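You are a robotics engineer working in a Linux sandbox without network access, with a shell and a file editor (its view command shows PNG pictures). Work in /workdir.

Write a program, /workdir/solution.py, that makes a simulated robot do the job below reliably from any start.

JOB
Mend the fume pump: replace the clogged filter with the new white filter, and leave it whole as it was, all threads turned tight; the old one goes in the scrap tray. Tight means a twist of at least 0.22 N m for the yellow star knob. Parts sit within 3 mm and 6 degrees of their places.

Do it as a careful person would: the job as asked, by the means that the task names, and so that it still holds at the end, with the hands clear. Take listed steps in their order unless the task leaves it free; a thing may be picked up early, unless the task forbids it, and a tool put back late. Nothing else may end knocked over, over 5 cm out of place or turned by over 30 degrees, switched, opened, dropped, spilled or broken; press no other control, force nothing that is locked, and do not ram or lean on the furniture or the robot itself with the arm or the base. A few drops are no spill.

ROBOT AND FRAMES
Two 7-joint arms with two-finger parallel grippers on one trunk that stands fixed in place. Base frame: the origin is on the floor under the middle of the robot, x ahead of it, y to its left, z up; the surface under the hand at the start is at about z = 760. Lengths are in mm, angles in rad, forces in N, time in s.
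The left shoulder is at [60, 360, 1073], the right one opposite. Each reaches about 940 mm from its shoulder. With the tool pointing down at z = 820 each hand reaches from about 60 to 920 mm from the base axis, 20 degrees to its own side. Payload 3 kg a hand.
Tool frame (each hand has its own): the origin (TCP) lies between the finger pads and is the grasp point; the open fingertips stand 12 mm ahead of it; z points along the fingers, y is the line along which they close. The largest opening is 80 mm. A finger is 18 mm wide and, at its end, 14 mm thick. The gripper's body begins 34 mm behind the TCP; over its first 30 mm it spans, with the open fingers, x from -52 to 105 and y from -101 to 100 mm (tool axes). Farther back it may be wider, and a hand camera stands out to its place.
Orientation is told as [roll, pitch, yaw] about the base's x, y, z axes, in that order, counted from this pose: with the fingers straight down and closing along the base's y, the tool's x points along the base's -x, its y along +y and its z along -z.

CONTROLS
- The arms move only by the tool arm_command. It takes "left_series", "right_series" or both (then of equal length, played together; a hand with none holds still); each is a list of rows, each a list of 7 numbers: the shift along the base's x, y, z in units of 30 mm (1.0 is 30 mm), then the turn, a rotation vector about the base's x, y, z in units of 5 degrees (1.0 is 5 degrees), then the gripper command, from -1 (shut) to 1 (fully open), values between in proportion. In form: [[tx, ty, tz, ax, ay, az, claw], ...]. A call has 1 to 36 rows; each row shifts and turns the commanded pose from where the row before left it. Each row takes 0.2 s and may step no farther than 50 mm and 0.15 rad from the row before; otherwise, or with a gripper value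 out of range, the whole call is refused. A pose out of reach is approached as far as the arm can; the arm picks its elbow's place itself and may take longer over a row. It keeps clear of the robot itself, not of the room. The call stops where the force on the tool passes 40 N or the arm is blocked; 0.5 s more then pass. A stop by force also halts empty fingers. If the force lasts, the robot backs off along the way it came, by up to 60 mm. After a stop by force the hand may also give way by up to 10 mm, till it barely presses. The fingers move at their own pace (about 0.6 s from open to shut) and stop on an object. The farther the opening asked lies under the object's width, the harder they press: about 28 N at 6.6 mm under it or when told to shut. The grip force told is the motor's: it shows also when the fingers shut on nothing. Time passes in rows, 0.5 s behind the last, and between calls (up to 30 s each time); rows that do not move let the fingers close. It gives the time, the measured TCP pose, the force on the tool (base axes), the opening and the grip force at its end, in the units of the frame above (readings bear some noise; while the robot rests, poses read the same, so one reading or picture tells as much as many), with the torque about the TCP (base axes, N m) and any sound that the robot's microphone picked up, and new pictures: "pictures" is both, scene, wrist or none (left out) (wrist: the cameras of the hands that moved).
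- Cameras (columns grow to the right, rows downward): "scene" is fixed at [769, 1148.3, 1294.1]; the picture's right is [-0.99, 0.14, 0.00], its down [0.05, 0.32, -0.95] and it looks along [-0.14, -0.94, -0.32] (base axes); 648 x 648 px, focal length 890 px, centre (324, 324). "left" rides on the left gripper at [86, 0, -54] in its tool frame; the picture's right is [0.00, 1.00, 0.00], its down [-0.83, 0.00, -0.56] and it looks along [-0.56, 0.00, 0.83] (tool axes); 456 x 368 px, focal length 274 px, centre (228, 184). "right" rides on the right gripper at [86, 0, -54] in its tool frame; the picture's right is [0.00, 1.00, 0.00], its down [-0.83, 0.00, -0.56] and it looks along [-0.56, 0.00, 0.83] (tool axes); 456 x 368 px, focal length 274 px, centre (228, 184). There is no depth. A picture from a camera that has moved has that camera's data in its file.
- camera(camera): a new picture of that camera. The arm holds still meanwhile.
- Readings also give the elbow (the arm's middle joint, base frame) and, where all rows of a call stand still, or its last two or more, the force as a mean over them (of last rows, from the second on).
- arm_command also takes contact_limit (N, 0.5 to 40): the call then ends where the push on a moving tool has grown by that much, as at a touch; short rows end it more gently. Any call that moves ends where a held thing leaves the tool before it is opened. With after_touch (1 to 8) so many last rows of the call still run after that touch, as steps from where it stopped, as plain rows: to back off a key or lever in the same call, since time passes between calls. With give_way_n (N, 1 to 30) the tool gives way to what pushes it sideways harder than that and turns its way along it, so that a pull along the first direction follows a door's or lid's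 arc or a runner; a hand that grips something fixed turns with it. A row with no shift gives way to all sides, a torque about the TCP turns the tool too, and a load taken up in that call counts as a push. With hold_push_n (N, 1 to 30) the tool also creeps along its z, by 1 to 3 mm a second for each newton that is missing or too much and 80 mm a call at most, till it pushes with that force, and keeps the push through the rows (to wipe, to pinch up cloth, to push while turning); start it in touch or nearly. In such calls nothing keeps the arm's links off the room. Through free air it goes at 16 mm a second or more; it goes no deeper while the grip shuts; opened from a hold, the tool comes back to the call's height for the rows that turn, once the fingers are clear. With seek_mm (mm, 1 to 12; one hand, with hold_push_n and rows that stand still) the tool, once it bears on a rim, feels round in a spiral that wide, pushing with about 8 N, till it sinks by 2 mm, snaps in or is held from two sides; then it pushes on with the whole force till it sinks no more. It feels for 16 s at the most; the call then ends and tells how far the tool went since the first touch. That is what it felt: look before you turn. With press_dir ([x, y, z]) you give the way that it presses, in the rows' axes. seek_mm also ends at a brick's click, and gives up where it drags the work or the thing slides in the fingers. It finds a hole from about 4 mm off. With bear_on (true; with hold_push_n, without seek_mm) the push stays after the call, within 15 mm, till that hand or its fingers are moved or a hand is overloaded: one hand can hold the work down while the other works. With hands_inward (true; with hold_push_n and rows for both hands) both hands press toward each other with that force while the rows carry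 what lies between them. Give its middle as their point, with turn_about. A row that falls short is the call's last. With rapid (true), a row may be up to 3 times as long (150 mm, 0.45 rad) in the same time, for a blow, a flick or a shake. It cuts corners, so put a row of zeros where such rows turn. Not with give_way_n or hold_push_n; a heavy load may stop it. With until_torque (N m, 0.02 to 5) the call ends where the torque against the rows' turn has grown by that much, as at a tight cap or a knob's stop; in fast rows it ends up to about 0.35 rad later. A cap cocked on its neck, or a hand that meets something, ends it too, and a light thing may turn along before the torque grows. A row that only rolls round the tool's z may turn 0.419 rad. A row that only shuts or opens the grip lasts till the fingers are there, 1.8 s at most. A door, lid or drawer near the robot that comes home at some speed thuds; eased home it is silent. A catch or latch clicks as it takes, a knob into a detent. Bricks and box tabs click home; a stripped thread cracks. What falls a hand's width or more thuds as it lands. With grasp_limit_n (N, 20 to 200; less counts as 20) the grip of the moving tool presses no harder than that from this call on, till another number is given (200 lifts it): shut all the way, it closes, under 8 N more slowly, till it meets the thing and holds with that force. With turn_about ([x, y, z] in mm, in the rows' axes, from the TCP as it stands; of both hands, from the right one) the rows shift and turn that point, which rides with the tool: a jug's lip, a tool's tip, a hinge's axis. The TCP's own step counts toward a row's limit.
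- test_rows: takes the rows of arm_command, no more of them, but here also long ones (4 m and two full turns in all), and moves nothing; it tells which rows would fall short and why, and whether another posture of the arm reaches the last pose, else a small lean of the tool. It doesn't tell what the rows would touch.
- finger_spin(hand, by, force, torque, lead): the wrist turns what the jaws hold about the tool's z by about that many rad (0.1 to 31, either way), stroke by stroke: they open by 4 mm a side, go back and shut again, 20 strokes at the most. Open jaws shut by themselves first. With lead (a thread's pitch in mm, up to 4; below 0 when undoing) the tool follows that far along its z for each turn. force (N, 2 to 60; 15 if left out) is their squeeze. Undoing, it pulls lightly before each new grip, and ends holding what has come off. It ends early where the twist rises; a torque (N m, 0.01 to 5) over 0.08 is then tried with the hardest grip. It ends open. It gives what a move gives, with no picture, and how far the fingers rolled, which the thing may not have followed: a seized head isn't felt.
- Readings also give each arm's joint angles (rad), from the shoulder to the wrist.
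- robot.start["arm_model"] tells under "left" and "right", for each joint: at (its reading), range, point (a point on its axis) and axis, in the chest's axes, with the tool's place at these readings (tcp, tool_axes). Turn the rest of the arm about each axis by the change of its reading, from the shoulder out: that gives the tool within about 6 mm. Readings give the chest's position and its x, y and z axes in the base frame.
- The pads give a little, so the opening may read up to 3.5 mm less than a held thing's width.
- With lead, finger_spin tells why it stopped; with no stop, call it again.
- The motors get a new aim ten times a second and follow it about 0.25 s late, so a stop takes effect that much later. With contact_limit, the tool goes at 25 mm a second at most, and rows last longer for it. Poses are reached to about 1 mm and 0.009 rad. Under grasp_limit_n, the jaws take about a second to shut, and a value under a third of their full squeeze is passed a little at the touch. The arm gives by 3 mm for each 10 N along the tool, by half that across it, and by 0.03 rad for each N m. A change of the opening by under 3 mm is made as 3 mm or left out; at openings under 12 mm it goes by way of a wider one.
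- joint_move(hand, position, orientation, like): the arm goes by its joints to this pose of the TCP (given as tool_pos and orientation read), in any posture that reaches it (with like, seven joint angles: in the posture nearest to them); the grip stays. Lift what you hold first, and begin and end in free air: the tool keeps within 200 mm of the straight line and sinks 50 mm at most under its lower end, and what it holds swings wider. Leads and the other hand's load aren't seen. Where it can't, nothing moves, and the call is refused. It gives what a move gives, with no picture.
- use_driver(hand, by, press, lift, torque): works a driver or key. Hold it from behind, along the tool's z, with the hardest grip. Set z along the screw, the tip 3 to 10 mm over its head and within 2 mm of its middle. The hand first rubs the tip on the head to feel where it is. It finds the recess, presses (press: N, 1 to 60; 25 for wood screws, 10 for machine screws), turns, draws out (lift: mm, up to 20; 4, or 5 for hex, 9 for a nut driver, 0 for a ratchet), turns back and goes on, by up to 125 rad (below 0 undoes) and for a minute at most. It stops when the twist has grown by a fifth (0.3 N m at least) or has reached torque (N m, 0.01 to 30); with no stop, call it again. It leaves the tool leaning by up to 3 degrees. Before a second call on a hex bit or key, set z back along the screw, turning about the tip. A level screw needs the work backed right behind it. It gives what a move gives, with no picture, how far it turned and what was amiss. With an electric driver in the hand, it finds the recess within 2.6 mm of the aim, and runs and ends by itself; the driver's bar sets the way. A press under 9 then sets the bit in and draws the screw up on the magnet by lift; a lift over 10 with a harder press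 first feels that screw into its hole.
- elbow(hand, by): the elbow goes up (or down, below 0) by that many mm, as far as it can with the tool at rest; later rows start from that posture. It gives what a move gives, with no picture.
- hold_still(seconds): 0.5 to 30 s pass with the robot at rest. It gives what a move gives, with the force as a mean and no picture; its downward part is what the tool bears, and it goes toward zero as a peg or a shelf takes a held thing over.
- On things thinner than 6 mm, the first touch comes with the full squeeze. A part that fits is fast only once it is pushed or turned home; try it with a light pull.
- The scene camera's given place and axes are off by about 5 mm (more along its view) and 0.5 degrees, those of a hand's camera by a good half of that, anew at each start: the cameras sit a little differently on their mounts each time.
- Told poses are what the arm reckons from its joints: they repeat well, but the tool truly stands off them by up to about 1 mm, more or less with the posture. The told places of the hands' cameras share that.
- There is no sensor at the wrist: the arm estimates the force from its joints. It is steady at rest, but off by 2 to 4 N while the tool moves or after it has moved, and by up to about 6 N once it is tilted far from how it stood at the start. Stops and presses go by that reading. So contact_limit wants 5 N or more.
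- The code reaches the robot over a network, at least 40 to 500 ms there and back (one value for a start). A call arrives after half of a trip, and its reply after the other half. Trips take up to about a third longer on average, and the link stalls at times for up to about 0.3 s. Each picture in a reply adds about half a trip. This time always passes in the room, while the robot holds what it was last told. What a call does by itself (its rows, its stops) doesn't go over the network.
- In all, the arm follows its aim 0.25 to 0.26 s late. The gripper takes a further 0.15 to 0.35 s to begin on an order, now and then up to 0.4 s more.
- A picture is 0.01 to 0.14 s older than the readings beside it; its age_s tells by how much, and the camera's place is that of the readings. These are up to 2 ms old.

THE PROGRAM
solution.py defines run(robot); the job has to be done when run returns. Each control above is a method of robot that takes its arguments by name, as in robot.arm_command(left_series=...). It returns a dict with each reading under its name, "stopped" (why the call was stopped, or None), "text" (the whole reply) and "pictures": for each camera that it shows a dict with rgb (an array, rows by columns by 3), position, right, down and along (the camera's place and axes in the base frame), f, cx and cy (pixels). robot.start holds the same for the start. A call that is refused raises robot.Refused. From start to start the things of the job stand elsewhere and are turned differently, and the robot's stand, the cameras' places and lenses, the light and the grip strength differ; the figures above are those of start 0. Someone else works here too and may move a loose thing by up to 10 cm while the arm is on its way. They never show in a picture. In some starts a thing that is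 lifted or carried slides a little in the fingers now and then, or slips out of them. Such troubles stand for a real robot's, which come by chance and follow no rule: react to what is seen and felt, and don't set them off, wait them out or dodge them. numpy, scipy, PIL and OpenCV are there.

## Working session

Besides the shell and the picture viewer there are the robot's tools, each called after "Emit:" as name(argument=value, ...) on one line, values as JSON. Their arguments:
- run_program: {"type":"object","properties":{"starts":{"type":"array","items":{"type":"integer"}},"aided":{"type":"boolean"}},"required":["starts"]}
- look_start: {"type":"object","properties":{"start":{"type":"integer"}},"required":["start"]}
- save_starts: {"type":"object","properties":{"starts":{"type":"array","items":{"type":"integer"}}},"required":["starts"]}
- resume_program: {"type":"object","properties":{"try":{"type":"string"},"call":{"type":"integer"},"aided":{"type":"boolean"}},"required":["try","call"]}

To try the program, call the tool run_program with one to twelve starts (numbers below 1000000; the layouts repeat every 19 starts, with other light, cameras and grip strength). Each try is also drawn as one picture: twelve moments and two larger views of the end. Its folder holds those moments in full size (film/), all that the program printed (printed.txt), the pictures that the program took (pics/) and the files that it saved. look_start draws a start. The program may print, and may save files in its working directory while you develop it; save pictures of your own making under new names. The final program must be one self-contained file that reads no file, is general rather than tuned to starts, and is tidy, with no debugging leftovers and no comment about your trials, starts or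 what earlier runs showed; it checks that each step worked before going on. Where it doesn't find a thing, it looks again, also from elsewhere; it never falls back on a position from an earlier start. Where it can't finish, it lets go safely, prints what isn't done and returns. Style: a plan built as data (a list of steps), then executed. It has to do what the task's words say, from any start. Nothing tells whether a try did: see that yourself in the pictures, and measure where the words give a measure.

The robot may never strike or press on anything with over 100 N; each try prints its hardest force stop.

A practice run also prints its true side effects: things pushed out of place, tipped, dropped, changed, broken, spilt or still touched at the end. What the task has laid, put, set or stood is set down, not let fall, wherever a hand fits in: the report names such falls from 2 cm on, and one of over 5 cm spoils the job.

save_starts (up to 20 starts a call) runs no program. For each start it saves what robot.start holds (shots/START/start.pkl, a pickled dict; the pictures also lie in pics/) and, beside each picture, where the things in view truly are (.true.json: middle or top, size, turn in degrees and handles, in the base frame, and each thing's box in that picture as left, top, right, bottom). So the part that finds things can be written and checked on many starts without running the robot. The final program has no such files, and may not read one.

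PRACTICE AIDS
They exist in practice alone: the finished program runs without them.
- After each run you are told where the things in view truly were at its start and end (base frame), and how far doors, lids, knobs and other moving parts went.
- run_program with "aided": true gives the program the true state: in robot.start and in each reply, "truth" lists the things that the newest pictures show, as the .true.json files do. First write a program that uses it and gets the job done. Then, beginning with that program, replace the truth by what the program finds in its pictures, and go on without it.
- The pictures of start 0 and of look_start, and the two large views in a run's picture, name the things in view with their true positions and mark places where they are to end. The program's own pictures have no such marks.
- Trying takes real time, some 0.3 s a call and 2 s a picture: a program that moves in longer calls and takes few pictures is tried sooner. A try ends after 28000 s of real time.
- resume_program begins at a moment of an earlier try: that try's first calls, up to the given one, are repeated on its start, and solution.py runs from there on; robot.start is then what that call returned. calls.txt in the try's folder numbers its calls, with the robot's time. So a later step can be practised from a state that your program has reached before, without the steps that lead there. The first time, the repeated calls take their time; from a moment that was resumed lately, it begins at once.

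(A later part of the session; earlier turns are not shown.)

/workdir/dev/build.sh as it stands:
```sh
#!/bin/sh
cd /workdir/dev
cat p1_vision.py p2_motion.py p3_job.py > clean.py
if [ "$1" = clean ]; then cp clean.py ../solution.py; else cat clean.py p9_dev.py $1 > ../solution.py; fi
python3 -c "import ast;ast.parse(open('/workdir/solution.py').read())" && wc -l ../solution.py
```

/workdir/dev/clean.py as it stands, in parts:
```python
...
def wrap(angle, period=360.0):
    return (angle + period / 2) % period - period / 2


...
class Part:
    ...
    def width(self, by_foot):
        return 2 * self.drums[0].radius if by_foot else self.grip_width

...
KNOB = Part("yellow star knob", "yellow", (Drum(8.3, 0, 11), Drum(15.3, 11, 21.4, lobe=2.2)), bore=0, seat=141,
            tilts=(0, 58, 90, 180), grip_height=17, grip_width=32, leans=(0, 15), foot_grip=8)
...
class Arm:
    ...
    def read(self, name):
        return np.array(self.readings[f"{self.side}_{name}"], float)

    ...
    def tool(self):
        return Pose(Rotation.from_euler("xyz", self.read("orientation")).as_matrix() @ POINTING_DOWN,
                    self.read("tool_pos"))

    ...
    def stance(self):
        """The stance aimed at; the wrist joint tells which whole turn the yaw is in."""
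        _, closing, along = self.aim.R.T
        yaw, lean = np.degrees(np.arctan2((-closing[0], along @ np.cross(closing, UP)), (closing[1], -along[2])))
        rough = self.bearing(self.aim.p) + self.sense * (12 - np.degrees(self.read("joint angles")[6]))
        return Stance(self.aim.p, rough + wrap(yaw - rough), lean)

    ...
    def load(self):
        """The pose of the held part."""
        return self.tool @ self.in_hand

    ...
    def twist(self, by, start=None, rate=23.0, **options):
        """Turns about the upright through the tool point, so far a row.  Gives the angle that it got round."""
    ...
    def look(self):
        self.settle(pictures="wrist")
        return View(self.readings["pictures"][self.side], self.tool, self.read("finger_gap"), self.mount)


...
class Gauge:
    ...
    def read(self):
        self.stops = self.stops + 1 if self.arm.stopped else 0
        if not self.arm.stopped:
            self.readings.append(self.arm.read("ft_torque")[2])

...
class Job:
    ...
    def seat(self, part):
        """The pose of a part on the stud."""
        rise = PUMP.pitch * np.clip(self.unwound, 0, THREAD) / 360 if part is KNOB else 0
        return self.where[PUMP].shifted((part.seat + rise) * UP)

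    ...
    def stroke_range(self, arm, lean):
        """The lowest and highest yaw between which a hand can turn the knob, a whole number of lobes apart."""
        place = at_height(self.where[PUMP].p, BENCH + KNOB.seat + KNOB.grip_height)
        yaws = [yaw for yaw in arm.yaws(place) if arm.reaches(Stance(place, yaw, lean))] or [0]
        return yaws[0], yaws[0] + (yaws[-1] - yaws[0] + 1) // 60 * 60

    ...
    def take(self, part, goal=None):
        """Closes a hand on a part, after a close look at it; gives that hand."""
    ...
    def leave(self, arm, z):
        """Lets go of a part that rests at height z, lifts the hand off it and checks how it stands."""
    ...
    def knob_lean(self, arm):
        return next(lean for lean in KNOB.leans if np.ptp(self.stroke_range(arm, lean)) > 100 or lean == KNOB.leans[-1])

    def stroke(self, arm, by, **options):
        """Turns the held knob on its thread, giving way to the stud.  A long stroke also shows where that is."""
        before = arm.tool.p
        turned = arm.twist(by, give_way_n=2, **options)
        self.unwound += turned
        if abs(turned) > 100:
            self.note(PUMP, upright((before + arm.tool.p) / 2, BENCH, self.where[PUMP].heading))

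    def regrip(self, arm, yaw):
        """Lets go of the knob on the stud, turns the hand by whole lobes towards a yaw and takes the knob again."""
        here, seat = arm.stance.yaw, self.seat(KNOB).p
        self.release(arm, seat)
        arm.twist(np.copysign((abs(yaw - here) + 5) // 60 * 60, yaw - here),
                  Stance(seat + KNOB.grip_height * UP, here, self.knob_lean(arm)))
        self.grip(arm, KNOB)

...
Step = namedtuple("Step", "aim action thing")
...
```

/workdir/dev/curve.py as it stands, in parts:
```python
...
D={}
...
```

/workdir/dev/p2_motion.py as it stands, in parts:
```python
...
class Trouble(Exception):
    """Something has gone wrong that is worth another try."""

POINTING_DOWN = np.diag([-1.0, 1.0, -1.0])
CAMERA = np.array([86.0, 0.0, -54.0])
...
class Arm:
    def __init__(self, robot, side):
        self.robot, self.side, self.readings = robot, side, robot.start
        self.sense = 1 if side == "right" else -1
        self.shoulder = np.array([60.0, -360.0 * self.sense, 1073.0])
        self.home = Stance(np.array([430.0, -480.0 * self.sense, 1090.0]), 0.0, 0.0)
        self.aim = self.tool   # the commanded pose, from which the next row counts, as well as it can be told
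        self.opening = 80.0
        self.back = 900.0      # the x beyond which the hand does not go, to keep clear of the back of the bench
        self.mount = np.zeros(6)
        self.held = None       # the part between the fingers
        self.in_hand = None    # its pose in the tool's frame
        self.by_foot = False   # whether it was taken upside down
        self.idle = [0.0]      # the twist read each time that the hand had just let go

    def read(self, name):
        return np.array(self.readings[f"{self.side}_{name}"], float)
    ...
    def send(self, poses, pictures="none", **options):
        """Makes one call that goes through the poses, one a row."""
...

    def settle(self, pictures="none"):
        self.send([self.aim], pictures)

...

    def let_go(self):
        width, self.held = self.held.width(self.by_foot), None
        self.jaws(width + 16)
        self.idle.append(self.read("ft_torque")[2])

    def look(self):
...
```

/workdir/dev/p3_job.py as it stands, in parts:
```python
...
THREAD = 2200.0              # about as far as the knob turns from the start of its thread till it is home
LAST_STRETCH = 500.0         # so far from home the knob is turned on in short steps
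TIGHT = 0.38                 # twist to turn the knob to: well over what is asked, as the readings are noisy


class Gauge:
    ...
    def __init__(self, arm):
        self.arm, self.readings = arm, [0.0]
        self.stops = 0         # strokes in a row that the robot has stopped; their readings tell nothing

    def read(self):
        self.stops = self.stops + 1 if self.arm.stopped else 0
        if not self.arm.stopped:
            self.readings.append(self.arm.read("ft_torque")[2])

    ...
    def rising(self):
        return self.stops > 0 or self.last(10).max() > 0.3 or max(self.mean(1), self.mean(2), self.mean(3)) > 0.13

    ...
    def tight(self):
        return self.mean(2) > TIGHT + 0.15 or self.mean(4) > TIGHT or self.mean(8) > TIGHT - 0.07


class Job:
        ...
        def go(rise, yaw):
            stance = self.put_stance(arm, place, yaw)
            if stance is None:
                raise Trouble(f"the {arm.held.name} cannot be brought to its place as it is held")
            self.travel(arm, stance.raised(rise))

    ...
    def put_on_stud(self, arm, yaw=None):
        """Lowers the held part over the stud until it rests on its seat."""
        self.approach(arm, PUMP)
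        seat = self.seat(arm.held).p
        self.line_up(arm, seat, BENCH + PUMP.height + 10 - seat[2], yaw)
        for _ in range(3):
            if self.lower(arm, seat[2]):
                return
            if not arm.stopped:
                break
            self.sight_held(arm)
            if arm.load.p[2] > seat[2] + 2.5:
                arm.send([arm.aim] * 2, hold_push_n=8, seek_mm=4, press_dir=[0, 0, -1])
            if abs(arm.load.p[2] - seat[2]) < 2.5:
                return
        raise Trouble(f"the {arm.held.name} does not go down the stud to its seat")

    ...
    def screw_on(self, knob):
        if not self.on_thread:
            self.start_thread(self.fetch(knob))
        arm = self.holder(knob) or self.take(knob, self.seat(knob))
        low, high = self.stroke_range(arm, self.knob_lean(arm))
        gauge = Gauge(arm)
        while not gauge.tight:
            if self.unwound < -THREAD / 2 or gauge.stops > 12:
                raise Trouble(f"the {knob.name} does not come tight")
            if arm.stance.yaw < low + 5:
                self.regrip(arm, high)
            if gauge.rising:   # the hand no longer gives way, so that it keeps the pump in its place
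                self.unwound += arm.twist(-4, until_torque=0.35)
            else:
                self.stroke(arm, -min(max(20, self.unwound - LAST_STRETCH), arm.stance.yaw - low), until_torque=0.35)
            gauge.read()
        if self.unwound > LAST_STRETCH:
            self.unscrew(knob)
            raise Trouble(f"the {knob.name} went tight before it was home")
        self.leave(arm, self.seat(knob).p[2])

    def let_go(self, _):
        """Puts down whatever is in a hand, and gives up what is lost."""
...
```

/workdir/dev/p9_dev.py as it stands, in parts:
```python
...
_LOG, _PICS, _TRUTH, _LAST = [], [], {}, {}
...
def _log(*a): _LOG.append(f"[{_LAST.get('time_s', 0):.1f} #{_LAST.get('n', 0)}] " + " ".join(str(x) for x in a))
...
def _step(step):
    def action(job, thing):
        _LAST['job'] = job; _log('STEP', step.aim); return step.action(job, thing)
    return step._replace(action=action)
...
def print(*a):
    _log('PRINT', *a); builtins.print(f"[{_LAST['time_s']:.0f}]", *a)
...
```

```bash
cd /workdir/dev; cat > rule.py <<'E'
import numpy as np,warnings; warnings.simplefilter('ignore')
from curve import D
import json,glob
# relaxation, and correlation of the noise
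A=[]
for d in glob.glob('/workdir/runs/035*'):
    if d.endswith('237'): continue
    for r in json.load(open(d+'/probe.json')):
        if r['tag'] in('rigid','give') and r.get('k') is not None and r.get('p') is not None: A.append((-((r['k']-r['p']+180)%360-180),r['T'],r['T2']))
A=np.array(A)
for lo,hi in((-50,-20),(-20,10),(10,28),(28,60)):
    m=(A[:,0]>=lo)&(A[:,0]<hi); print(lo,hi,A[m,1:].mean(0).round(2),A[m,1:].std(0).round(2))
X=[-200,-55,-30,0,12,20,28,36,44,52,60,90]; Y=[0,0,.06,.09,.11,.15,.245,.29,.33,.40,.45,.55]
E=[v[1]-np.median(v[1][v[0]<-55])-np.interp(v[0],X,Y) for k,v in D.items() if k[0]!=237]
print('acf',[round(float(np.mean([np.mean(e[l:]*e[:len(e)-l]) for e in E]))**.5,3) for l in(0,1,2,4,8)])
rng=np.random.default_rng(0)
def sim(crit,need,extra=0,bias_sd=.08):
    th=-150-rng.random()*20; pump=0; bias=rng.normal(0,bias_sd); R=[0.]*10; e=0; hits=0; after=0
    mean=lambda n:sum(R[-n:])/n
    for i in range(200):
        rising=max(R[-10:])>.3 or max(mean(1),mean(2),mean(3))>.13
        for _ in range(4 if rising or hits else 20):
            s=np.interp(th,[36,42,50,58,70,80],[0,.15,.4,.55,.8,1]); th+=1-s; pump+=s
        T=np.interp(th,X,Y); e=.35*e+rng.normal(0,.94); R.append(T+bias+e*(.06+.22*T))
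        if hits>=need: after+=1
        hits+=crit(mean)
        if hits>=need and after>=extra: break
    return th,pump
cur=lambda m:m(2)>.53 or m(4)>.38 or m(8)>.31
for name,crit,need,extra in[('now',cur,1,0),('now+3',cur,1,3),('x2',cur,2,0),('x3',cur,3,0),('x4',cur,4,0),('m4/m8 x3',lambda m:m(4)>.38 or m(8)>.31,3,0),('m4>.33 x3',lambda m:m(4)>.33,3,0),('m4>.33 x4',lambda m:m(4)>.33,4,0),('m4>.3 x4',lambda m:m(4)>.3,4,0),('m4>.3 x5',lambda m:m(4)>.3,5,0),('m1>.3 x6',lambda m:m(1)>.3,6,0),('m1>.3 x5',lambda m:m(1)>.3,5,0),('m2>.3 x5',lambda m:m(2)>.3,5,0),('m3>.33 x4',lambda m:m(3)>.33,4,0)]:
    S=np.array([sim(crit,need,extra) for _ in range(1500)])
    print(f'{name:10s} theta',np.percentile(S[:,0],[.3,1,5,50,99]).round(),'P(<27) %.3f P(<34) %.3f'%((S[:,0]<27).mean(),(S[:,0]<34).mean()),'pump',np.percentile(S[:,1],[50,90,99]).round(),'P(>25) %.3f'%(S[:,1]>25).mean())
E
python3 rule.py
```

```text
-50 -20 [0.1  0.08] [0.15 0.15]
-20 10 [0.12 0.08] [0.12 0.12]
10 28 [0.17 0.12] [0.14 0.14]
28 60 [0.33 0.25] [0.19 0.19]
acf [0.092, 0.052, 0.047, 0.033, 0.03]
now        theta [-10.  20.  31.  52.  76.] P(<27) 0.021 P(<34) 0.075 pump [ 5. 22. 72.] P(>25) 0.076
now+3      theta [ 3. 27. 44. 58. 76.] P(<27) 0.010 P(<34) 0.018 pump [11. 33. 74.] P(>25) 0.169
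x2         theta [ 9. 20. 36. 55. 75.] P(<27) 0.016 P(<34) 0.037 pump [ 7. 27. 66.] P(>25) 0.113
x3         theta [12. 30. 40. 57. 76.] P(<27) 0.007 P(<34) 0.019 pump [10. 31. 80.] P(>25) 0.160
x4         theta [14. 29. 42. 59. 77.] P(<27) 0.009 P(<34) 0.017 pump [12. 33. 85.] P(>25) 0.189
m4/m8 x3   theta [ 8. 29. 40. 57. 76.] P(<27) 0.009 P(<34) 0.021 pump [10. 29. 81.] P(>25) 0.137
m4>.33 x3  theta [ 5. 24. 38. 55. 75.] P(<27) 0.014 P(<34) 0.026 pump [ 8. 26. 67.] P(>25) 0.109
m4>.33 x4  theta [18. 25. 41. 57. 75.] P(<27) 0.013 P(<34) 0.021 pump [10. 29. 68.] P(>25) 0.145
m4>.3 x4   theta [-11.  13.  38.  55.  76.] P(<27) 0.019 P(<34) 0.029 pump [ 8. 26. 74.] P(>25) 0.108
m4>.3 x5   theta [-5. 18. 39. 57. 75.] P(<27) 0.021 P(<34) 0.029 pump [10. 31. 66.] P(>25) 0.160
m1>.3 x6   theta [-15.  14.  36.  57.  75.] P(<27) 0.019 P(<34) 0.039 pump [ 9. 28. 66.] P(>25) 0.132
m1>.3 x5   theta [-25.   6.  33.  55.  73.] P(<27) 0.036 P(<34) 0.052 pump [ 7. 24. 53.] P(>25) 0.094
m2>.3 x5   theta [-10.  11.  36.  56.  74.] P(<27) 0.022 P(<34) 0.041 pump [ 8. 27. 58.] P(>25) 0.113
m3>.33 x4  theta [ 8. 20. 38. 56. 75.] P(<27) 0.014 P(<34) 0.031 pump [ 9. 29. 66.] P(>25) 0.135
```

```bash
cd /workdir/dev; cat > probe.py <<'E'

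def _probe(job, knob):
    import json
    arm = job.take(knob, job.seat(knob))
    low, high = job.stroke_range(arm, job.knob_lean(arm))
    h = int(np.asarray(arm.robot.start['pictures']['scene']['rgb'], int).sum())
    P = (12, 22)[h % 2]; k0 = (h // 2) % 2 if high - low > 200 else 0
    R = []
    def rec(tag, pic=False):
        t = arm.read('ft_torque')[2]; row = dict(tag=tag, P=P, yaw=float(arm.stance.yaw), pos=arm.tool.p.tolist(), T=float(t), F=arm.read('force').tolist(), stop=arm.stopped, side=arm.side, gap=float(arm.read('finger_gap')), text=arm.readings['text'].split('chest axes')[1].split(']]')[1].strip()[:300])
        if pic:
            arm.look()
            row.update(k=_TRUTH.get(KNOB.name, {}).get('yaw'), p=_TRUTH.get('fume pump', {}).get('yaw'), c=_TRUTH.get(KNOB.name, {}).get('centre'), T2=float(arm.read('ft_torque')[2]), F2=arm.read('force').tolist())
        R.append(row)
    try:
        job.regrip(arm, low); job.stroke(arm, 60); job.regrip(arm, high - 60 * k0); rec('start', True)
        job.stroke(arm, -20); rec('give')
        for i in range(40):
            if arm.stance.yaw < low + 5: job.regrip(arm, high)
            arm.twist(-4, hold_push_n=P); rec('push', i % 4 == 3)
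    finally:
        json.dump(R, open('probe.json', 'w'))
    job.leave(arm, job.seat(knob).p[2])
PLAN = [PLAN[0], _step(Step('probe', _probe, KNOB))]
TRIES = 1
E
./build.sh probe.py
```

```text
1577 ../solution.py
```

Emit:
run_program(starts=[228,229,230,231,237,238,239,244], aided=true)

```text
start 228: the program ran to its end; ended at 122 s after 81 calls; force stops 0; side effects: none; picture: runs/036_start228/film.png
truly, at the start (base frame, mm): white filter middle [681.0, -156.0, 782.0], turned 121.0 degrees; clamp disc middle [735.0, 20.0, 877.0], turned -90.0 degrees; clear cover middle [735.0, 20.0, 861.0], turned -90.0 degrees; yellow star knob middle [735.0, 20.0, 912.0], turned -90.0 degrees; clogged filter middle [735.0, 20.0, 848.0], turned -90.0 degrees; scrap tray top [765.0, 265.0, 762.0], turned -90.0 degrees; scrap tray middle [765.0, 265.0, 770.0], turned -90.0 degrees; fume pump middle [735.0, 57.0, 836.0], turned -90.0 degrees; cross screwdriver middle [875.0, 260.0, 772.0], turned -87.0 degrees; parts scale tare button middle [884.0, 405.0, 779.0], slid to -0.0 (shut 0.0, open 2.0)
truly, at the end (base frame, mm): white filter middle [681.0, -156.0, 782.0], turned 121.0 degrees; clamp disc middle [731.0, 20.0, 877.0], turned -94.0 degrees; clear cover middle [731.0, 20.0, 860.0], turned -95.0 degrees; yellow star knob middle [731.0, 20.0, 912.0], turned -173.0 degrees; clogged filter middle [731.0, 20.0, 848.0], turned -93.0 degrees; scrap tray top [765.0, 265.0, 762.0], turned -90.0 degrees
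truly, parts that move: parts scale tare button slides from 0 (shut) to 2 (open) mm: -0 at the start, -0 to -0 on the way, -0 at the end; cell tester button slides from 0 (shut) to 7 (open) mm: -0 at the start, -0 to -0 on the way, -0 at the end
[117] Trouble with the step 'probe': the right hand did not get through.
[122] Not done: probe.

start 229: the program ran to its end; ended at 124 s after 78 calls; force stops 0; side effects: none; picture: runs/036_start229/film.png
truly, at the start (base frame, mm): white filter middle [564.0, -106.0, 782.0], turned 4.0 degrees; clamp disc middle [635.0, 20.0, 877.0], turned -90.0 degrees; clear cover middle [635.0, 20.0, 861.0], turned -90.0 degrees; yellow star knob middle [635.0, 20.0, 912.0], turned -90.0 degrees; clogged filter middle [635.0, 20.0, 848.0], turned -90.0 degrees; scrap tray top [665.0, 265.0, 762.0], turned -90.0 degrees; magnifying glass middle [980.0, -60.0, 1129.0], turned -90.0 degrees; scrap tray middle [665.0, 265.0, 770.0], turned -90.0 degrees; fume pump middle [635.0, 57.0, 836.0], turned -90.0 degrees; hex key middle [765.0, -140.0, 762.0], turned -85.0 degrees; marker pen middle [765.0, -300.0, 769.0], turned -94.0 degrees; cross screwdriver middle [775.0, 260.0, 772.0], turned -87.0 degrees; safety goggles middle [1060.0, -280.0, 1157.0], turned -90.0 degrees
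truly, at the end (base frame, mm): white filter middle [564.0, -106.0, 782.0], turned 4.0 degrees; clamp disc middle [635.0, 20.0, 877.0], turned -92.0 degrees; clear cover middle [635.0, 20.0, 860.0], turned -93.0 degrees; yellow star knob middle [635.0, 20.0, 912.0], turned 177.0 degrees; clogged filter middle [635.0, 20.0, 848.0], turned -91.0 degrees; scrap tray top [665.0, 265.0, 762.0], turned -90.0 degrees
truly, parts that move: cell tester button slides from 0 (shut) to 7 (open) mm: -0 at the start, -0 to -0 on the way, -0 at the end
[120] Trouble with the step 'probe': the right hand did not get through.
[124] Not done: probe.

start 230: the program ran to its end; ended at 130 s after 78 calls; force stops 0; side effects: none; picture: runs/036_start230/film.png
truly, at the start (base frame, mm): white filter middle [783.0, -186.0, 782.0], turned -103.0 degrees; clamp disc middle [735.0, -30.0, 877.0], turned -90.0 degrees; clear cover middle [735.0, -30.0, 861.0], turned -90.0 degrees; yellow star knob middle [735.0, -30.0, 912.0], turned -90.0 degrees; clogged filter middle [735.0, -30.0, 848.0], turned -90.0 degrees; scrap tray top [765.0, 215.0, 762.0], turned -90.0 degrees; fume pump middle [735.0, 7.0, 836.0], turned -90.0 degrees
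truly, at the end (base frame, mm): white filter middle [783.0, -186.0, 782.0], turned -103.0 degrees; clamp disc middle [735.0, -31.0, 877.0], turned -93.0 degrees; clear cover middle [735.0, -31.0, 860.0], turned -95.0 degrees; yellow star knob middle [735.0, -31.0, 912.0], turned 172.0 degrees; clogged filter middle [735.0, -31.0, 848.0], turned -93.0 degrees; scrap tray top [765.0, 215.0, 762.0], turned -90.0 degrees
truly, parts that move: cell tester button slides from 0 (shut) to 7 (open) mm: -0 at the start, -0 to -0 on the way, -0 at the end
[126] Trouble with the step 'probe': the right hand did not get through.
[130] Not done: probe.

start 231: the program ran to its end; ended at 160 s after 82 calls; force stops 0; side effects: none; picture: runs/036_start231/film.png
truly, at the start (base frame, mm): white filter middle [489.0, -95.0, 782.0], turned 102.0 degrees; clamp disc middle [585.0, 20.0, 877.0], turned -90.0 degrees; clear cover middle [585.0, 20.0, 861.0], turned -90.0 degrees; yellow star knob middle [585.0, 20.0, 912.0], turned -90.0 degrees; clogged filter middle [585.0, 20.0, 848.0], turned -90.0 degrees; scrap tray top [615.0, 265.0, 762.0], turned -90.0 degrees; scrap tray middle [615.0, 265.0, 770.0], turned -90.0 degrees; fume pump middle [585.0, 57.0, 836.0], turned -90.0 degrees; cross screwdriver middle [725.0, 260.0, 772.0], turned -87.0 degrees; hex key middle [715.0, -140.0, 762.0], turned -85.0 degrees
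truly, at the end (base frame, mm): white filter middle [489.0, -95.0, 782.0], turned 102.0 degrees; clamp disc middle [585.0, 20.0, 877.0], turned -91.0 degrees; clear cover middle [585.0, 20.0, 860.0], turned -93.0 degrees; yellow star knob middle [585.0, 20.0, 912.0], turned -177.0 degrees; clogged filter middle [585.0, 20.0, 848.0], turned -91.0 degrees; scrap tray top [615.0, 265.0, 762.0], turned -90.0 degrees; scrap tray middle [615.0, 265.0, 770.0], turned -90.0 degrees; parts scale tare button middle [734.0, 405.0, 779.0], slid to -0.0 (shut 0.0, open 2.0); aa battery middle [736.0, -516.0, 767.0], turned -104.0 degrees
truly, parts that move: parts scale tare button slides from 0 (shut) to 2 (open) mm: -0 at the start, -0 to -0 on the way, -0 at the end; cell tester button slides from 0 (shut) to 7 (open) mm: -0 at the start, -0 to -0 on the way, -0 at the end
[155] Trouble with the step 'probe': the right hand did not get through.
[160] Not done: probe.

start 237: the program ran to its end; ended at 149 s after 81 calls; force stops 0; side effects: none; picture: runs/036_start237/film.png
truly, at the start (base frame, mm): white filter middle [784.0, -102.0, 782.0], turned -153.0 degrees; clamp disc middle [785.0, 20.0, 877.0], turned -90.0 degrees; clear cover middle [785.0, 20.0, 861.0], turned -90.0 degrees; yellow star knob middle [785.0, 20.0, 912.0], turned -90.0 degrees; clogged filter middle [785.0, 20.0, 848.0], turned -90.0 degrees; scrap tray top [815.0, 265.0, 762.0], turned -90.0 degrees; fume pump middle [785.0, 57.0, 836.0], turned -90.0 degrees
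truly, at the end (base frame, mm): white filter middle [784.0, -102.0, 782.0], turned -153.0 degrees; clamp disc middle [786.0, 21.0, 877.0], turned -91.0 degrees; clear cover middle [786.0, 21.0, 860.0], turned -92.0 degrees; yellow star knob middle [786.0, 21.0, 912.0], turned -150.0 degrees; clogged filter middle [786.0, 21.0, 848.0], turned -90.0 degrees; scrap tray top [815.0, 265.0, 762.0], turned -90.0 degrees
truly, parts that move: cell tester button slides from 0 (shut) to 7 (open) mm: -0 at the start, -0 to -0 on the way, -0 at the end
[144] Trouble with the step 'probe': the right hand did not get through.
[149] Not done: probe.

start 238: the program ran to its end; ended at 119 s after 78 calls; force stops 0; side effects: none; picture: runs/036_start238/film.png
truly, at the start (base frame, mm): white filter middle [692.0, -257.0, 782.0], turned -141.0 degrees; clamp disc middle [785.0, -80.0, 877.0], turned -90.0 degrees; clear cover middle [785.0, -80.0, 861.0], turned -90.0 degrees; yellow star knob middle [785.0, -80.0, 912.0], turned -90.0 degrees; clogged filter middle [785.0, -80.0, 848.0], turned -90.0 degrees; scrap tray top [815.0, 165.0, 762.0], turned -90.0 degrees; scrap tray middle [815.0, 165.0, 770.0], turned -90.0 degrees
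truly, at the end (base frame, mm): white filter middle [692.0, -257.0, 782.0], turned -141.0 degrees; clamp disc middle [786.0, -80.0, 877.0], turned -91.0 degrees; clear cover middle [786.0, -80.0, 860.0], turned -92.0 degrees; yellow star knob middle [786.0, -80.0, 912.0], turned -175.0 degrees; clogged filter middle [786.0, -80.0, 848.0], turned -90.0 degrees; scrap tray top [815.0, 165.0, 762.0], turned -90.0 degrees
truly, parts that move: cell tester button slides from 0 (shut) to 7 (open) mm: -0 at the start, -0 to -0 on the way, -0 at the end
[115] Trouble with the step 'probe': the right hand did not get through.
[119] Not done: probe.

start 239: the program ran to its end; ended at 131 s after 78 calls; force stops 0; side effects: none; picture: runs/036_start239/film.png
truly, at the start (base frame, mm): white filter middle [641.0, -216.0, 782.0], turned -8.0 degrees; clamp disc middle [635.0, -80.0, 877.0], turned -90.0 degrees; clear cover middle [635.0, -80.0, 861.0], turned -90.0 degrees; yellow star knob middle [635.0, -80.0, 912.0], turned -90.0 degrees; clogged filter middle [635.0, -80.0, 848.0], turned -90.0 degrees; scrap tray top [665.0, 165.0, 762.0], turned -90.0 degrees; marker pen middle [765.0, -400.0, 769.0], turned -94.0 degrees; hex key middle [765.0, -240.0, 762.0], turned -85.0 degrees
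truly, at the end (base frame, mm): white filter middle [641.0, -216.0, 782.0], turned -8.0 degrees; clamp disc middle [635.0, -80.0, 877.0], turned -91.0 degrees; clear cover middle [635.0, -80.0, 860.0], turned -92.0 degrees; yellow star knob middle [635.0, -80.0, 912.0], turned -162.0 degrees; clogged filter middle [635.0, -80.0, 848.0], turned -90.0 degrees; scrap tray top [665.0, 165.0, 762.0], turned -90.0 degrees
truly, parts that move: cell tester button slides from 0 (shut) to 7 (open) mm: -0 at the start, -0 to -0 on the way, -0 at the end
[128] Trouble with the step 'probe': the right hand did not get through.
[131] Not done: probe.

start 244: the program ran to its end; ended at 135 s after 81 calls; force stops 0; side effects: none; picture: runs/036_start244/film.png
truly, at the start (base frame, mm): white filter middle [658.0, -195.0, 782.0], turned 65.0 degrees; clamp disc middle [635.0, -30.0, 877.0], turned -90.0 degrees; clear cover middle [635.0, -30.0, 861.0], turned -90.0 degrees; yellow star knob middle [635.0, -30.0, 912.0], turned -90.0 degrees; clogged filter middle [635.0, -30.0, 848.0], turned -90.0 degrees; scrap tray top [665.0, 215.0, 762.0], turned -90.0 degrees; fume pump middle [635.0, 7.0, 836.0], turned -90.0 degrees; scrap tray middle [665.0, 215.0, 770.0], turned -90.0 degrees; hex key middle [765.0, -190.0, 762.0], turned -85.0 degrees; parts scale tare button middle [784.0, 355.0, 779.0], slid to -0.0 (shut 0.0, open 2.0); cross screwdriver middle [775.0, 210.0, 772.0], turned -87.0 degrees; marker pen middle [765.0, -350.0, 769.0], turned -94.0 degrees
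truly, at the end (base frame, mm): white filter middle [658.0, -195.0, 782.0], turned 65.0 degrees; clamp disc middle [635.0, -31.0, 877.0], turned -91.0 degrees; clear cover middle [635.0, -31.0, 860.0], turned -93.0 degrees; yellow star knob middle [635.0, -31.0, 912.0], turned -171.0 degrees; clogged filter middle [635.0, -31.0, 848.0], turned -91.0 degrees; scrap tray top [665.0, 215.0, 762.0], turned -90.0 degrees
truly, parts that move: parts scale tare button slides from 0 (shut) to 2 (open) mm: -0 at the start, -0 to -0 on the way, -0 at the end; cell tester button slides from 0 (shut) to 7 (open) mm: -0 at the start, -0 to -0 on the way, -0 at the end
[130] Trouble with the step 'probe': the right hand did not get through.
[135] Not done: probe.
```

```bash
cd /workdir/dev; cp final_031.py ../solution.py; python3 - <<'E'
import json,glob,numpy as np
w=lambda a:(a+180)%360-180
for d in sorted(glob.glob('/workdir/runs/036*')):
    R=json.load(open(d+'/probe.json')); print(d[-3:],'P',R[0]['P'],'yaw0',round(R[0]['yaw']),'z0',R[0]['pos'][2])
    rows=[r for r in R if r['tag']=='push']
    for i in range(0,len(rows)-3,4):
        r=rows[i+3]
        print('   th',None if r.get('p') is None or r.get('k') is None else -w(r['k']-r['p']),'pump',r.get('p'),' '.join(f"{x['T']:.2f}" for x in rows[i:i+4]),'| Fz',r['F'][2],'z',r['pos'][2],'gap',r['gap'],[x['text'] for x in rows[i:i+4] if 'sound' in x['text'] or 'crack' in x['text']] or '')
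print(rows[5]['text'])
E
```

```text
228 P 12 yaw0 90 z0 918.4
   th -24.0 pump -90.0 0.22 0.38 0.21 0.47 | Fz 12.4 z 918.2 gap 30.6 
   th -8.0 pump -90.0 0.22 0.24 0.28 0.24 | Fz 11.7 z 918.1 gap 30.6 
   th 8.0 pump -90.0 0.06 0.30 0.43 0.32 | Fz 11.2 z 917.9 gap 30.6 
   th 24.0 pump -90.0 0.45 0.34 0.46 0.53 | Fz 13.0 z 917.8 gap 30.6 
   th 39.0 pump -90.0 0.65 0.60 0.47 0.58 | Fz 12.9 z 917.6 gap 30.6 
   th 54.0 pump -90.0 0.73 0.90 0.88 0.95 | Fz 13.7 z 917.4 gap 30.6 
   th 67.0 pump -91.0 0.87 0.95 0.90 1.19 | Fz 9.4 z 911.7 gap 31.3 
   th 78.0 pump -91.0 1.29 1.19 1.21 1.11 | Fz 10.9 z 911.2 gap 32.4 
   th 79.0 pump -92.0 1.09 1.21 1.09 1.01 | Fz 12.3 z 910.4 gap 34.7 
   th 80.0 pump -93.0 1.08 1.08 0.85 0.59 | Fz 12.7 z 909.8 gap 33.8 
229 P 12 yaw0 149 z0 917.8
   th -23.0 pump -90.0 0.02 0.07 0.06 0.21 | Fz 13.9 z 917.6 gap 30.6 
   th -7.0 pump -90.0 0.03 0.09 0.03 0.06 | Fz 14.0 z 917.5 gap 30.6 
   th 9.0 pump -90.0 0.06 0.10 0.02 0.12 | Fz 11.2 z 917.5 gap 30.6 
   th 24.0 pump -90.0 0.02 0.18 0.17 0.27 | Fz 11.5 z 917.4 gap 30.6 
   th 40.0 pump -90.0 0.26 0.31 0.11 0.34 | Fz 12.3 z 917.6 gap 30.6 
   th 56.0 pump -90.0 0.36 0.48 0.67 0.57 | Fz 15.2 z 917.5 gap 30.6 
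   th 70.0 pump -90.0 0.65 0.30 0.90 0.79 | Fz 14.1 z 917.5 gap 30.8 
   th 84.0 pump -90.0 0.97 0.78 0.92 1.04 | Fz 11.3 z 917.4 gap 31.0 
   th 90.0 pump -91.0 1.33 1.11 1.24 1.05 | Fz 10.3 z 917.6 gap 33.2 
   th 92.0 pump -91.0 0.90 0.65 0.87 0.70 | Fz 11.2 z 917.4 gap 35.2 
230 P 12 yaw0 149 z0 918.7
   th -23.0 pump -90.0 -0.13 -0.19 -0.08 -0.07 | Fz 12.5 z 918.6 gap 30.6 
   th -7.0 pump -90.0 -0.16 0.02 -0.24 -0.21 | Fz 13.3 z 918.5 gap 30.6 
   th 9.0 pump -90.0 -0.20 0.05 -0.08 0.12 | Fz 10.3 z 918.5 gap 30.6 
   th 25.0 pump -90.0 0.04 0.23 0.15 0.07 | Fz 12.0 z 918.4 gap 30.6 
   th 40.0 pump -90.0 -0.07 -0.07 0.12 0.04 | Fz 12.6 z 918.3 gap 30.6 
   th 55.0 pump -90.0 0.23 0.28 0.61 0.51 | Fz 12.6 z 917.9 gap 30.6 
   th 70.0 pump -90.0 0.41 0.43 0.71 0.95 | Fz 10.3 z 917.3 gap 30.7 
   th 84.0 pump -91.0 0.84 0.67 1.07 0.76 | Fz 13.4 z 917.3 gap 31.0 
   th 94.0 pump -92.0 1.09 1.00 1.01 1.05 | Fz 12.1 z 917.3 gap 32.2 
   th 95.0 pump -93.0 1.03 0.77 0.65 0.71 | Fz 12.5 z 917.5 gap 34.7 
231 P 12 yaw0 148 z0 918.3
   th -23.0 pump -90.0 -0.07 0.04 -0.09 0.03 | Fz 12.1 z 918.2 gap 30.6 
   th -7.0 pump -90.0 -0.08 0.04 0.01 0.03 | Fz 13.6 z 918.1 gap 30.8 
   th 9.0 pump -90.0 0.12 -0.05 -0.05 -0.02 | Fz 12.0 z 917.9 gap 30.8 
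   th 25.0 pump -90.0 0.06 0.23 0.15 0.11 | Fz 8.6 z 917.8 gap 30.8 
   th 41.0 pump -90.0 0.19 0.30 -0.01 -0.06 | Fz 14.3 z 917.9 gap 30.8 
   th 56.0 pump -90.0 0.52 0.15 0.13 0.70 | Fz 10.2 z 917.9 gap 30.8 
   th 71.0 pump -90.0 0.30 0.41 0.79 1.02 | Fz 10.5 z 917.9 gap 30.8 
   th 84.0 pump -90.0 0.89 0.88 1.12 1.04 | Fz 9.5 z 917.7 gap 31.6 
   th 86.0 pump -90.0 0.88 0.84 0.61 0.79 | Fz 11.2 z 917.7 gap 34.4 
   th 87.0 pump -90.0 0.61 0.59 0.42 0.44 | Fz 13.7 z 917.5 gap 35.2 
237 P 22 yaw0 92 z0 918.4
   th -25.0 pump -90.0 0.00 0.15 0.10 0.15 | Fz 21.1 z 919.0 gap 31.1 
   th -10.0 pump -90.0 0.07 0.08 0.12 0.09 | Fz 19.1 z 918.2 gap 31.1 
   th 6.0 pump -90.0 0.13 0.05 0.14 0.10 | Fz 19.3 z 918.0 gap 30.9 
   th 22.0 pump -90.0 0.16 0.12 0.12 0.20 | Fz 17.5 z 917.7 gap 31.1 
   th 38.0 pump -90.0 0.25 0.13 0.20 0.38 | Fz 19.8 z 918.0 gap 31.1 
   th 53.0 pump -90.0 0.44 0.41 0.56 0.61 | Fz 20.8 z 917.6 gap 31.1 
   th 60.0 pump -90.0 0.71 0.61 0.12 0.13 | Fz 20.4 z 902.2 gap 27.1 
   th 60.0 pump -90.0 0.23 0.63 0.55 0.56 | Fz 21.8 z 901.9 gap 27.3 
   th 60.0 pump -90.0 0.62 0.49 0.40 0.46 | Fz 22.4 z 902.1 gap 27.1 
   th 60.0 pump -90.0 0.43 0.79 0.63 0.68 | Fz 24.0 z 901.8 gap 27.3 
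238 P 22 yaw0 150 z0 918.6
   th -24.0 pump -90.0 0.15 0.06 0.15 0.06 | Fz 23.1 z 918.5 gap 30.8 
   th -8.0 pump -90.0 0.02 0.07 0.20 0.36 | Fz 23.4 z 918.3 gap 30.7 
   th 8.0 pump -90.0 0.23 0.19 0.18 0.15 | Fz 21.7 z 918.2 gap 30.7 
   th 24.0 pump -90.0 0.18 0.35 0.31 0.27 | Fz 21.7 z 918.2 gap 30.7 
   th 40.0 pump -90.0 0.24 0.32 0.47 0.40 | Fz 21.7 z 918.0 gap 30.8 
   th 55.0 pump -90.0 0.51 0.37 0.28 0.60 | Fz 22.7 z 918.0 gap 30.8 
   th 69.0 pump -90.0 0.86 0.42 0.93 0.56 | Fz 24.6 z 918.0 gap 30.9 
   th 82.0 pump -90.0 0.97 1.10 1.17 1.03 | Fz 22.7 z 917.9 gap 31.7 
   th 84.0 pump -90.0 1.00 0.98 0.97 1.16 | Fz 20.6 z 917.6 gap 34.8 
   th 85.0 pump -90.0 1.02 0.93 0.99 0.64 | Fz 23.0 z 918.2 gap 35.3 
239 P 12 yaw0 150 z0 918.0
   th -24.0 pump -90.0 -0.07 -0.12 -0.09 -0.03 | Fz 13.5 z 917.8 gap 31.1 
   th -8.0 pump -90.0 0.09 0.03 0.00 -0.03 | Fz 10.3 z 917.8 gap 31.1 
   th 8.0 pump -90.0 -0.04 -0.06 0.00 -0.05 | Fz 11.7 z 917.6 gap 31.1 
   th 24.0 pump -90.0 0.02 0.02 0.08 0.00 | Fz 11.9 z 917.5 gap 31.1 
   th 39.0 pump -90.0 0.10 0.27 0.09 0.15 | Fz 12.5 z 917.4 gap 31.1 
   th 54.0 pump -90.0 0.44 0.44 0.49 0.60 | Fz 11.4 z 917.2 gap 31.1 
   th 68.0 pump -90.0 0.70 0.70 0.80 0.79 | Fz 10.8 z 916.7 gap 31.5 
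   th 71.0 pump -90.0 0.82 0.79 0.75 0.85 | Fz 10.8 z 915.6 gap 34.4 
   th 72.0 pump -90.0 0.62 0.71 0.57 0.62 | Fz 10.3 z 914.3 gap 35.7 
   th 72.0 pump -90.0 0.33 0.30 0.29 0.14 | Fz 10.4 z 912.4 gap 33.6 
244 P 12 yaw0 90 z0 918.6
   th -24.0 pump -90.0 0.13 0.13 -0.04 0.09 | Fz 11.8 z 918.5 gap 30.7 
   th -8.0 pump -90.0 0.02 0.03 0.12 0.17 | Fz 11.2 z 918.6 gap 30.7 
   th 8.0 pump -90.0 0.13 0.18 0.23 0.27 | Fz 8.9 z 918.3 gap 30.7 
   th 23.0 pump -90.0 0.26 0.35 0.28 0.29 | Fz 12.3 z 918.4 gap 30.7 
   th 39.0 pump -90.0 0.40 0.30 0.27 0.51 | Fz 11.5 z 918.1 gap 30.7 
   th 54.0 pump -90.0 0.55 0.66 0.52 0.95 | Fz 13.2 z 917.9 gap 30.9 
   th 68.0 pump -90.0 0.79 0.97 0.91 0.72 | Fz 14.1 z 910.0 gap 31.3 
   th 78.0 pump -90.0 0.78 0.76 0.91 0.92 | Fz 11.3 z 909.5 gap 32.8 
   th 80.0 pump -90.0 0.86 0.96 1.09 1.02 | Fz 11.4 z 908.7 gap 35.1 
   th 80.0 pump -91.0 0.95 0.83 0.53 0.47 | Fz 7.1 z 905.5 gap 27.3 
```

```bash
cd /workdir; for s in 229 238 239; do tail -9 runs/036_start$s/log.txt | grep -v PRINT | cut -c1-230; echo; done; sed -n '/STEP probe/,$p' runs/036_start229/log.txt | sed -n 14,24p | cut -c1-260
```

```text
[113.8 #72]    r 2 {'hold_push_n': 12} [637.8, 18.2, 917.3] [  0.1  -0.1 -21.3] F [1.5, -6.2, 12.1] T 0.65 gap 34.5 J [ 0.8  0.6 -0.3  0.2]   
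[114.9 #73]    r 2 {'hold_push_n': 12} [637.5, 18.1, 917.3] [  0.    0.1 -25.2] F [1.2, -5.4, 12.2] T 0.87 gap 35.0 J [ 0.8  0.6 -0.3  0.2]   
[115.9 #74]    r 2 {'hold_push_n': 12} [638.2, 17.5, 917.4] [  0.    0.3 -29.6] F [1.3, -4.4, 11.2] T 0.7 gap 35.2 J [ 0.8  0.6 -0.3  0.2]   
[116.8 #75]   pic 16 right [638.1, 17.5, 917.4] gap 35.2
[118.6 #76]    r 1  [638.1, 17.4, 917.5] [  0.    0.2 -30.2] F [-1.0, 1.6, -0.6] T -0.02 gap 48.2 J [ 0.8  0.6 -0.3  0.2] e[-0.1 -0.1  0.1]  
[119.6 #77]    r 2  [634.3, 20.2, 953.3] [ -0.1   0.2 -30.7] F [-0.9, 0.0, -0.8] T 0.08 gap 48.2 J [ 0.8  0.6 -0.3  0.2] e[-3.8  2.8 -9.2]  
[123.8 #78]    r 14  [431.9, -479.6, 1091.0] [ 0.   0.1 -0.2] F [-1.1, 0.6, -1.9] T -0.02 gap 48.2 J [ 0.4 -0.6 -0.6 -0.4] e[1.9 0.4 1. ]  

[108.5 #72]    r 2 {'hold_push_n': 22} [787.1, -79.8, 918.2] [ -0.2  -0.2 -20.8] F [-6.0, -7.2, 22.2] T 0.93 gap 35.3 J [ 0.4  0.9 -0.1  0.1]   
[109.6 #73]    r 2 {'hold_push_n': 22} [787.2, -80.0, 918.1] [ -0.2   0.  -24.9] F [-4.1, -8.1, 22.9] T 0.99 gap 35.4 J [ 0.4  1.  -0.1  0.1]   
[110.5 #74]    r 2 {'hold_push_n': 22} [787.5, -80.3, 918.2] [  0.    0.3 -29.2] F [-3.6, -7.1, 23.0] T 0.64 gap 35.3 J [ 0.4  1.  -0.1  0.1]   
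[111.3 #75]   pic 16 right [787.5, -80.3, 918.2] gap 35.2
[113.8 #76]    r 1  [787.5, -80.3, 918.3] [  0.    0.3 -29.6] F [-0.3, 1.4, -1.2] T -0.09 gap 48.2 J [ 0.4  0.9 -0.1  0.1] e[0.  0.  0.1]  
[114.9 #77]    r 2  [785.0, -78.9, 946.1] [ -0.7   1.  -30.1] F [-0.5, -0.3, -1.9] T 0.14 gap 48.2 J [ 0.4  0.9 -0.1  0.1] e[ -2.5   1.4 -17.1]  
[119.4 #78]    r 16  [430.3, -479.4, 1090.0] [ 0.   0.  -0.1] F [1.0, 0.1, -1.5] T 0.09 gap 48.2 J [ 0.1 -0.5 -0.3 -0.2] e[0.3 0.6 0. ]  

[121.5 #72]    r 2 {'hold_push_n': 12} [637.6, -80.5, 913.1] [  0.1   0.2 -21.5] F [3.1, -1.1, 10.8] T 0.3 gap 34.9 J [ 0.5  0.5 -0.1  0.1]   
[122.7 #73]    r 2 {'hold_push_n': 12} [637.6, -80.7, 912.7] [  0.1   0.1 -25.3] F [1.3, -3.1, 12.0] T 0.29 gap 34.2 J [ 0.5  0.5 -0.1  0.1]   
[123.8 #74]    r 2 {'hold_push_n': 12} [637.5, -80.9, 912.4] [ -0.1  -0.1 -29.5] F [-0.6, -3.5, 10.4] T 0.14 gap 33.6 J [ 0.5  0.5 -0.1  0.1]   
[124.7 #75]   pic 16 right [637.5, -80.9, 912.4] gap 33.6
[126.7 #76]    r 1  [637.4, -81.0, 912.3] [  0.   -0.1 -30. ] F [-1.3, -1.7, 0.0] T -0.13 gap 48.5 J [ 0.5  0.5 -0.1  0.1] e[-0.1 -0.1 -0.1]  
[127.8 #77]    r 2  [635.9, -79.7, 950.4] [ -0.5   0.  -30. ] F [-1.1, -1.4, -1.7] T -0.04 gap 48.5 J [ 0.6  0.4 -0.1  0. ] e[-1.6  1.2 -6.9]  
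[131.0 #78]    r 12  [429.1, -480.6, 1089.5] [0.5 0.1 0.3] F [-1.3, 0.3, 0.7] T -0.16 gap 48.5 J [ 0.2 -0.6 -0.5 -0.3] e[-0.9 -0.6 -0.5]  

[61.1 #22]    r 7  [634.5, 20.2, 917.6] [ -0.3  -0.2 149.8] F [0.2, -0.9, -1.2] T -0.03 gap 47.5 J [ 0.4  0.6  0.2 -0.2] e[-0.3  0.4 -0.6]  
[62.8 #23]    r 1  [634.6, 19.8, 917.8] [ -0.2  -0.2 149.4] F [-1.3, -3.6, -0.4] T -0.09 gap 30.6 J [ 0.4  0.6  0.2 -0.2] e[-0.  -0.2 -0.1]  
[63.7 #24]   pic 6 right [634.6, 19.8, 917.8] gap 30.6
[65.0 #25]    r 2 {'give_way_n': 2} [634.7, 19.8, 917.7] [ -0.2  -0.2 128.9] F [0.8, -2.5, 0.7] T -0.02 gap 30.6 J [ 0.4  0.6  0.2 -0.1]   
[66.0 #26]    r 2 {'hold_push_n': 12} [634.7, 19.9, 917.7] [ -0.2  -0.1 125.5] F [-3.4, -5.4, 11.3] T 0.02 gap 30.6 J [ 0.4  0.6  0.2 -0.1]   
[67.1 #27]    r 2 {'hold_push_n': 12} [634.7, 19.9, 917.7] [ -0.2  -0.1 121.5] F [-5.4, -5.6, 10.3] T 0.07 gap 30.6 J [ 0.5  0.6  0.2 -0.1]   
[68.2 #28]    r 2 {'hold_push_n': 12} [634.8, 19.9, 917.6] [ -0.2   0.  117.1] F [-6.6, -4.7, 10.1] T 0.06 gap 30.6 J [ 0.5  0.6  0.1 -0.1]   
[69.2 #29]    r 2 {'hold_push_n': 12} [634.8, 20.0, 917.6] [ -0.1   0.  113.4] F [-6.9, -7.2, 13.9] T 0.21 gap 30.6 J [ 0.5  0.6  0.1 -0.1]   
[70.1 #30]   pic 7 right [634.8, 20.0, 917.6] gap 30.6
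[71.2 #31]    r 2 {'hold_push_n': 12} [634.8, 20.0, 917.6] [  0.1   0.1 109.3] F [-5.1, -6.2, 11.0] T 0.03 gap 30.6 J [ 0.5  0.6  0.1 -0.1]   
[72.3 #32]    r 2 {'hold_push_n': 12} [634.8, 20.0, 917.6] [  0.1   0.1 105.4] F [-6.2, -4.5, 10.7] T 0.09 gap 30.6 J [ 0.5  0.6  0.1 -0.1]   
```

```bash
cd /workdir/dev; cp p2_motion.py old/p2_031.py; cp p3_job.py old/p3_031.py; python3 - <<'E'
def rep(f,a,b):
    s=open(f).read(); assert s.count(a)==1,(f,a,s.count(a)); open(f,'w').write(s.replace(a,b))
rep('p2_motion.py','''        self.idle = [0.0]      # the twist read each time that the hand had just let go
''','''        self.idle = [0.0]      # the twist read each time that the hand had just let go
        self.bearing_down = False
''')
rep('p2_motion.py','''    def settle(self, pictures="none"):''','''    def twist_bearing_down(self, by, force):
        """Twists under a downward push, which lasts till the hand lets go."""
        self.bearing_down = True
        return self.twist(by, hold_push_n=force, press_dir=DOWN)

    def settle(self, pictures="none"):''')
rep('p2_motion.py','''    def let_go(self):
        width, self.held = self.held.width(self.by_foot), None
''','''    def let_go(self):
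        if self.bearing_down:
            self.send([self.aim] * 8, hold_push_n=1, press_dir=DOWN)
        width, self.held, self.bearing_down = self.held.width(self.by_foot), None, False
''')
rep('p2_motion.py','''POINTING_DOWN = np''','''DOWN = [0, 0, -1]
POINTING_DOWN = np''')
rep('p3_job.py','press_dir=[0, 0, -1]','press_dir=DOWN')
rep('p3_job.py','''TIGHT = 0.38                 # twist to turn the knob to: well over what is asked, as the readings are noisy
''','''TIGHT = 0.5                  # twist to turn the knob to: well over what is asked, as the readings are noisy
STEADYING = 10.0             # push on the knob that keeps the pump from turning with it
''')
rep('p3_job.py','''        self.arm, self.readings = arm, [0.0]
        self.stops = 0         # strokes in a row that the robot has stopped; their readings tell nothing

    def read(self):
        self.stops = self.stops + 1 if self.arm.stopped else 0
        if not self.arm.stopped:
''','''        self.arm, self.readings, self.gap = arm, [0.0], arm.read("finger_gap")
        self.stopped = False   # whether the robot has stopped the last stroke; its reading then tells nothing

    def read(self):
        self.stopped = bool(self.arm.stopped)
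        if not self.stopped:
''')
rep('p3_job.py','return self.stops > 0 or self.last','return self.stopped or self.last')
rep('p3_job.py','''        return self.mean(2) > TIGHT + 0.15 or self.mean(4) > TIGHT or self.mean(8) > TIGHT - 0.07
''','''        prised_open = self.arm.read("finger_gap") > self.gap + 1.5   # the fingers can twist no harder
        return self.mean(2) > TIGHT + 0.2 or self.mean(4) > TIGHT - 0.2 * prised_open
''')
rep('p3_job.py','''        while not gauge.tight:
            if self.unwound < -THREAD / 2 or gauge.stops > 12:
                raise Trouble(f"the {knob.name} does not come tight")
''','''        while not gauge.tight:
            if self.unwound < -THREAD / 2 or len(gauge.readings) > 400:
                raise Trouble(f"the {knob.name} does not come tight")
''')
rep('p3_job.py','''            if gauge.rising:   # the hand no longer gives way, so that it keeps the pump in its place
                self.unwound += arm.twist(-4, until_torque=0.35)
''','''            if gauge.rising:
                self.unwound += arm.twist_bearing_down(-4, STEADYING)
                if arm.stopped:
                    raise Trouble(f"the hand is blocked in turning the {knob.name}")
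''')
E
cat > probe.py <<'E'

def _probe(job, knob):
    rng = np.random.default_rng(int(np.asarray(job.arms[0].robot.start['pictures']['scene']['rgb'], int).sum()))
    for cycle in range(3):
        arm = job.take(knob, job.seat(knob))
        low, high = job.stroke_range(arm, job.knob_lean(arm))
        job.unwound = 0.0; want = rng.uniform(150, 330)
        while job.unwound < want - 3:
            job.regrip(arm, low); job.stroke(arm, min(high - arm.stance.yaw, want - job.unwound))
        _log('SCREW'); job.screw_on(knob)
        k, p = _TRUTH.get(KNOB.name, {}), _TRUTH.get('fume pump', {})
        _log('THETA', -wrap(k['yaw'] - p['yaw']), p['yaw'], k['centre'])
PLAN = [PLAN[0], _step(Step('probe', _probe, KNOB))]
E
./build.sh probe.py
```

```text
1578 ../solution.py
```

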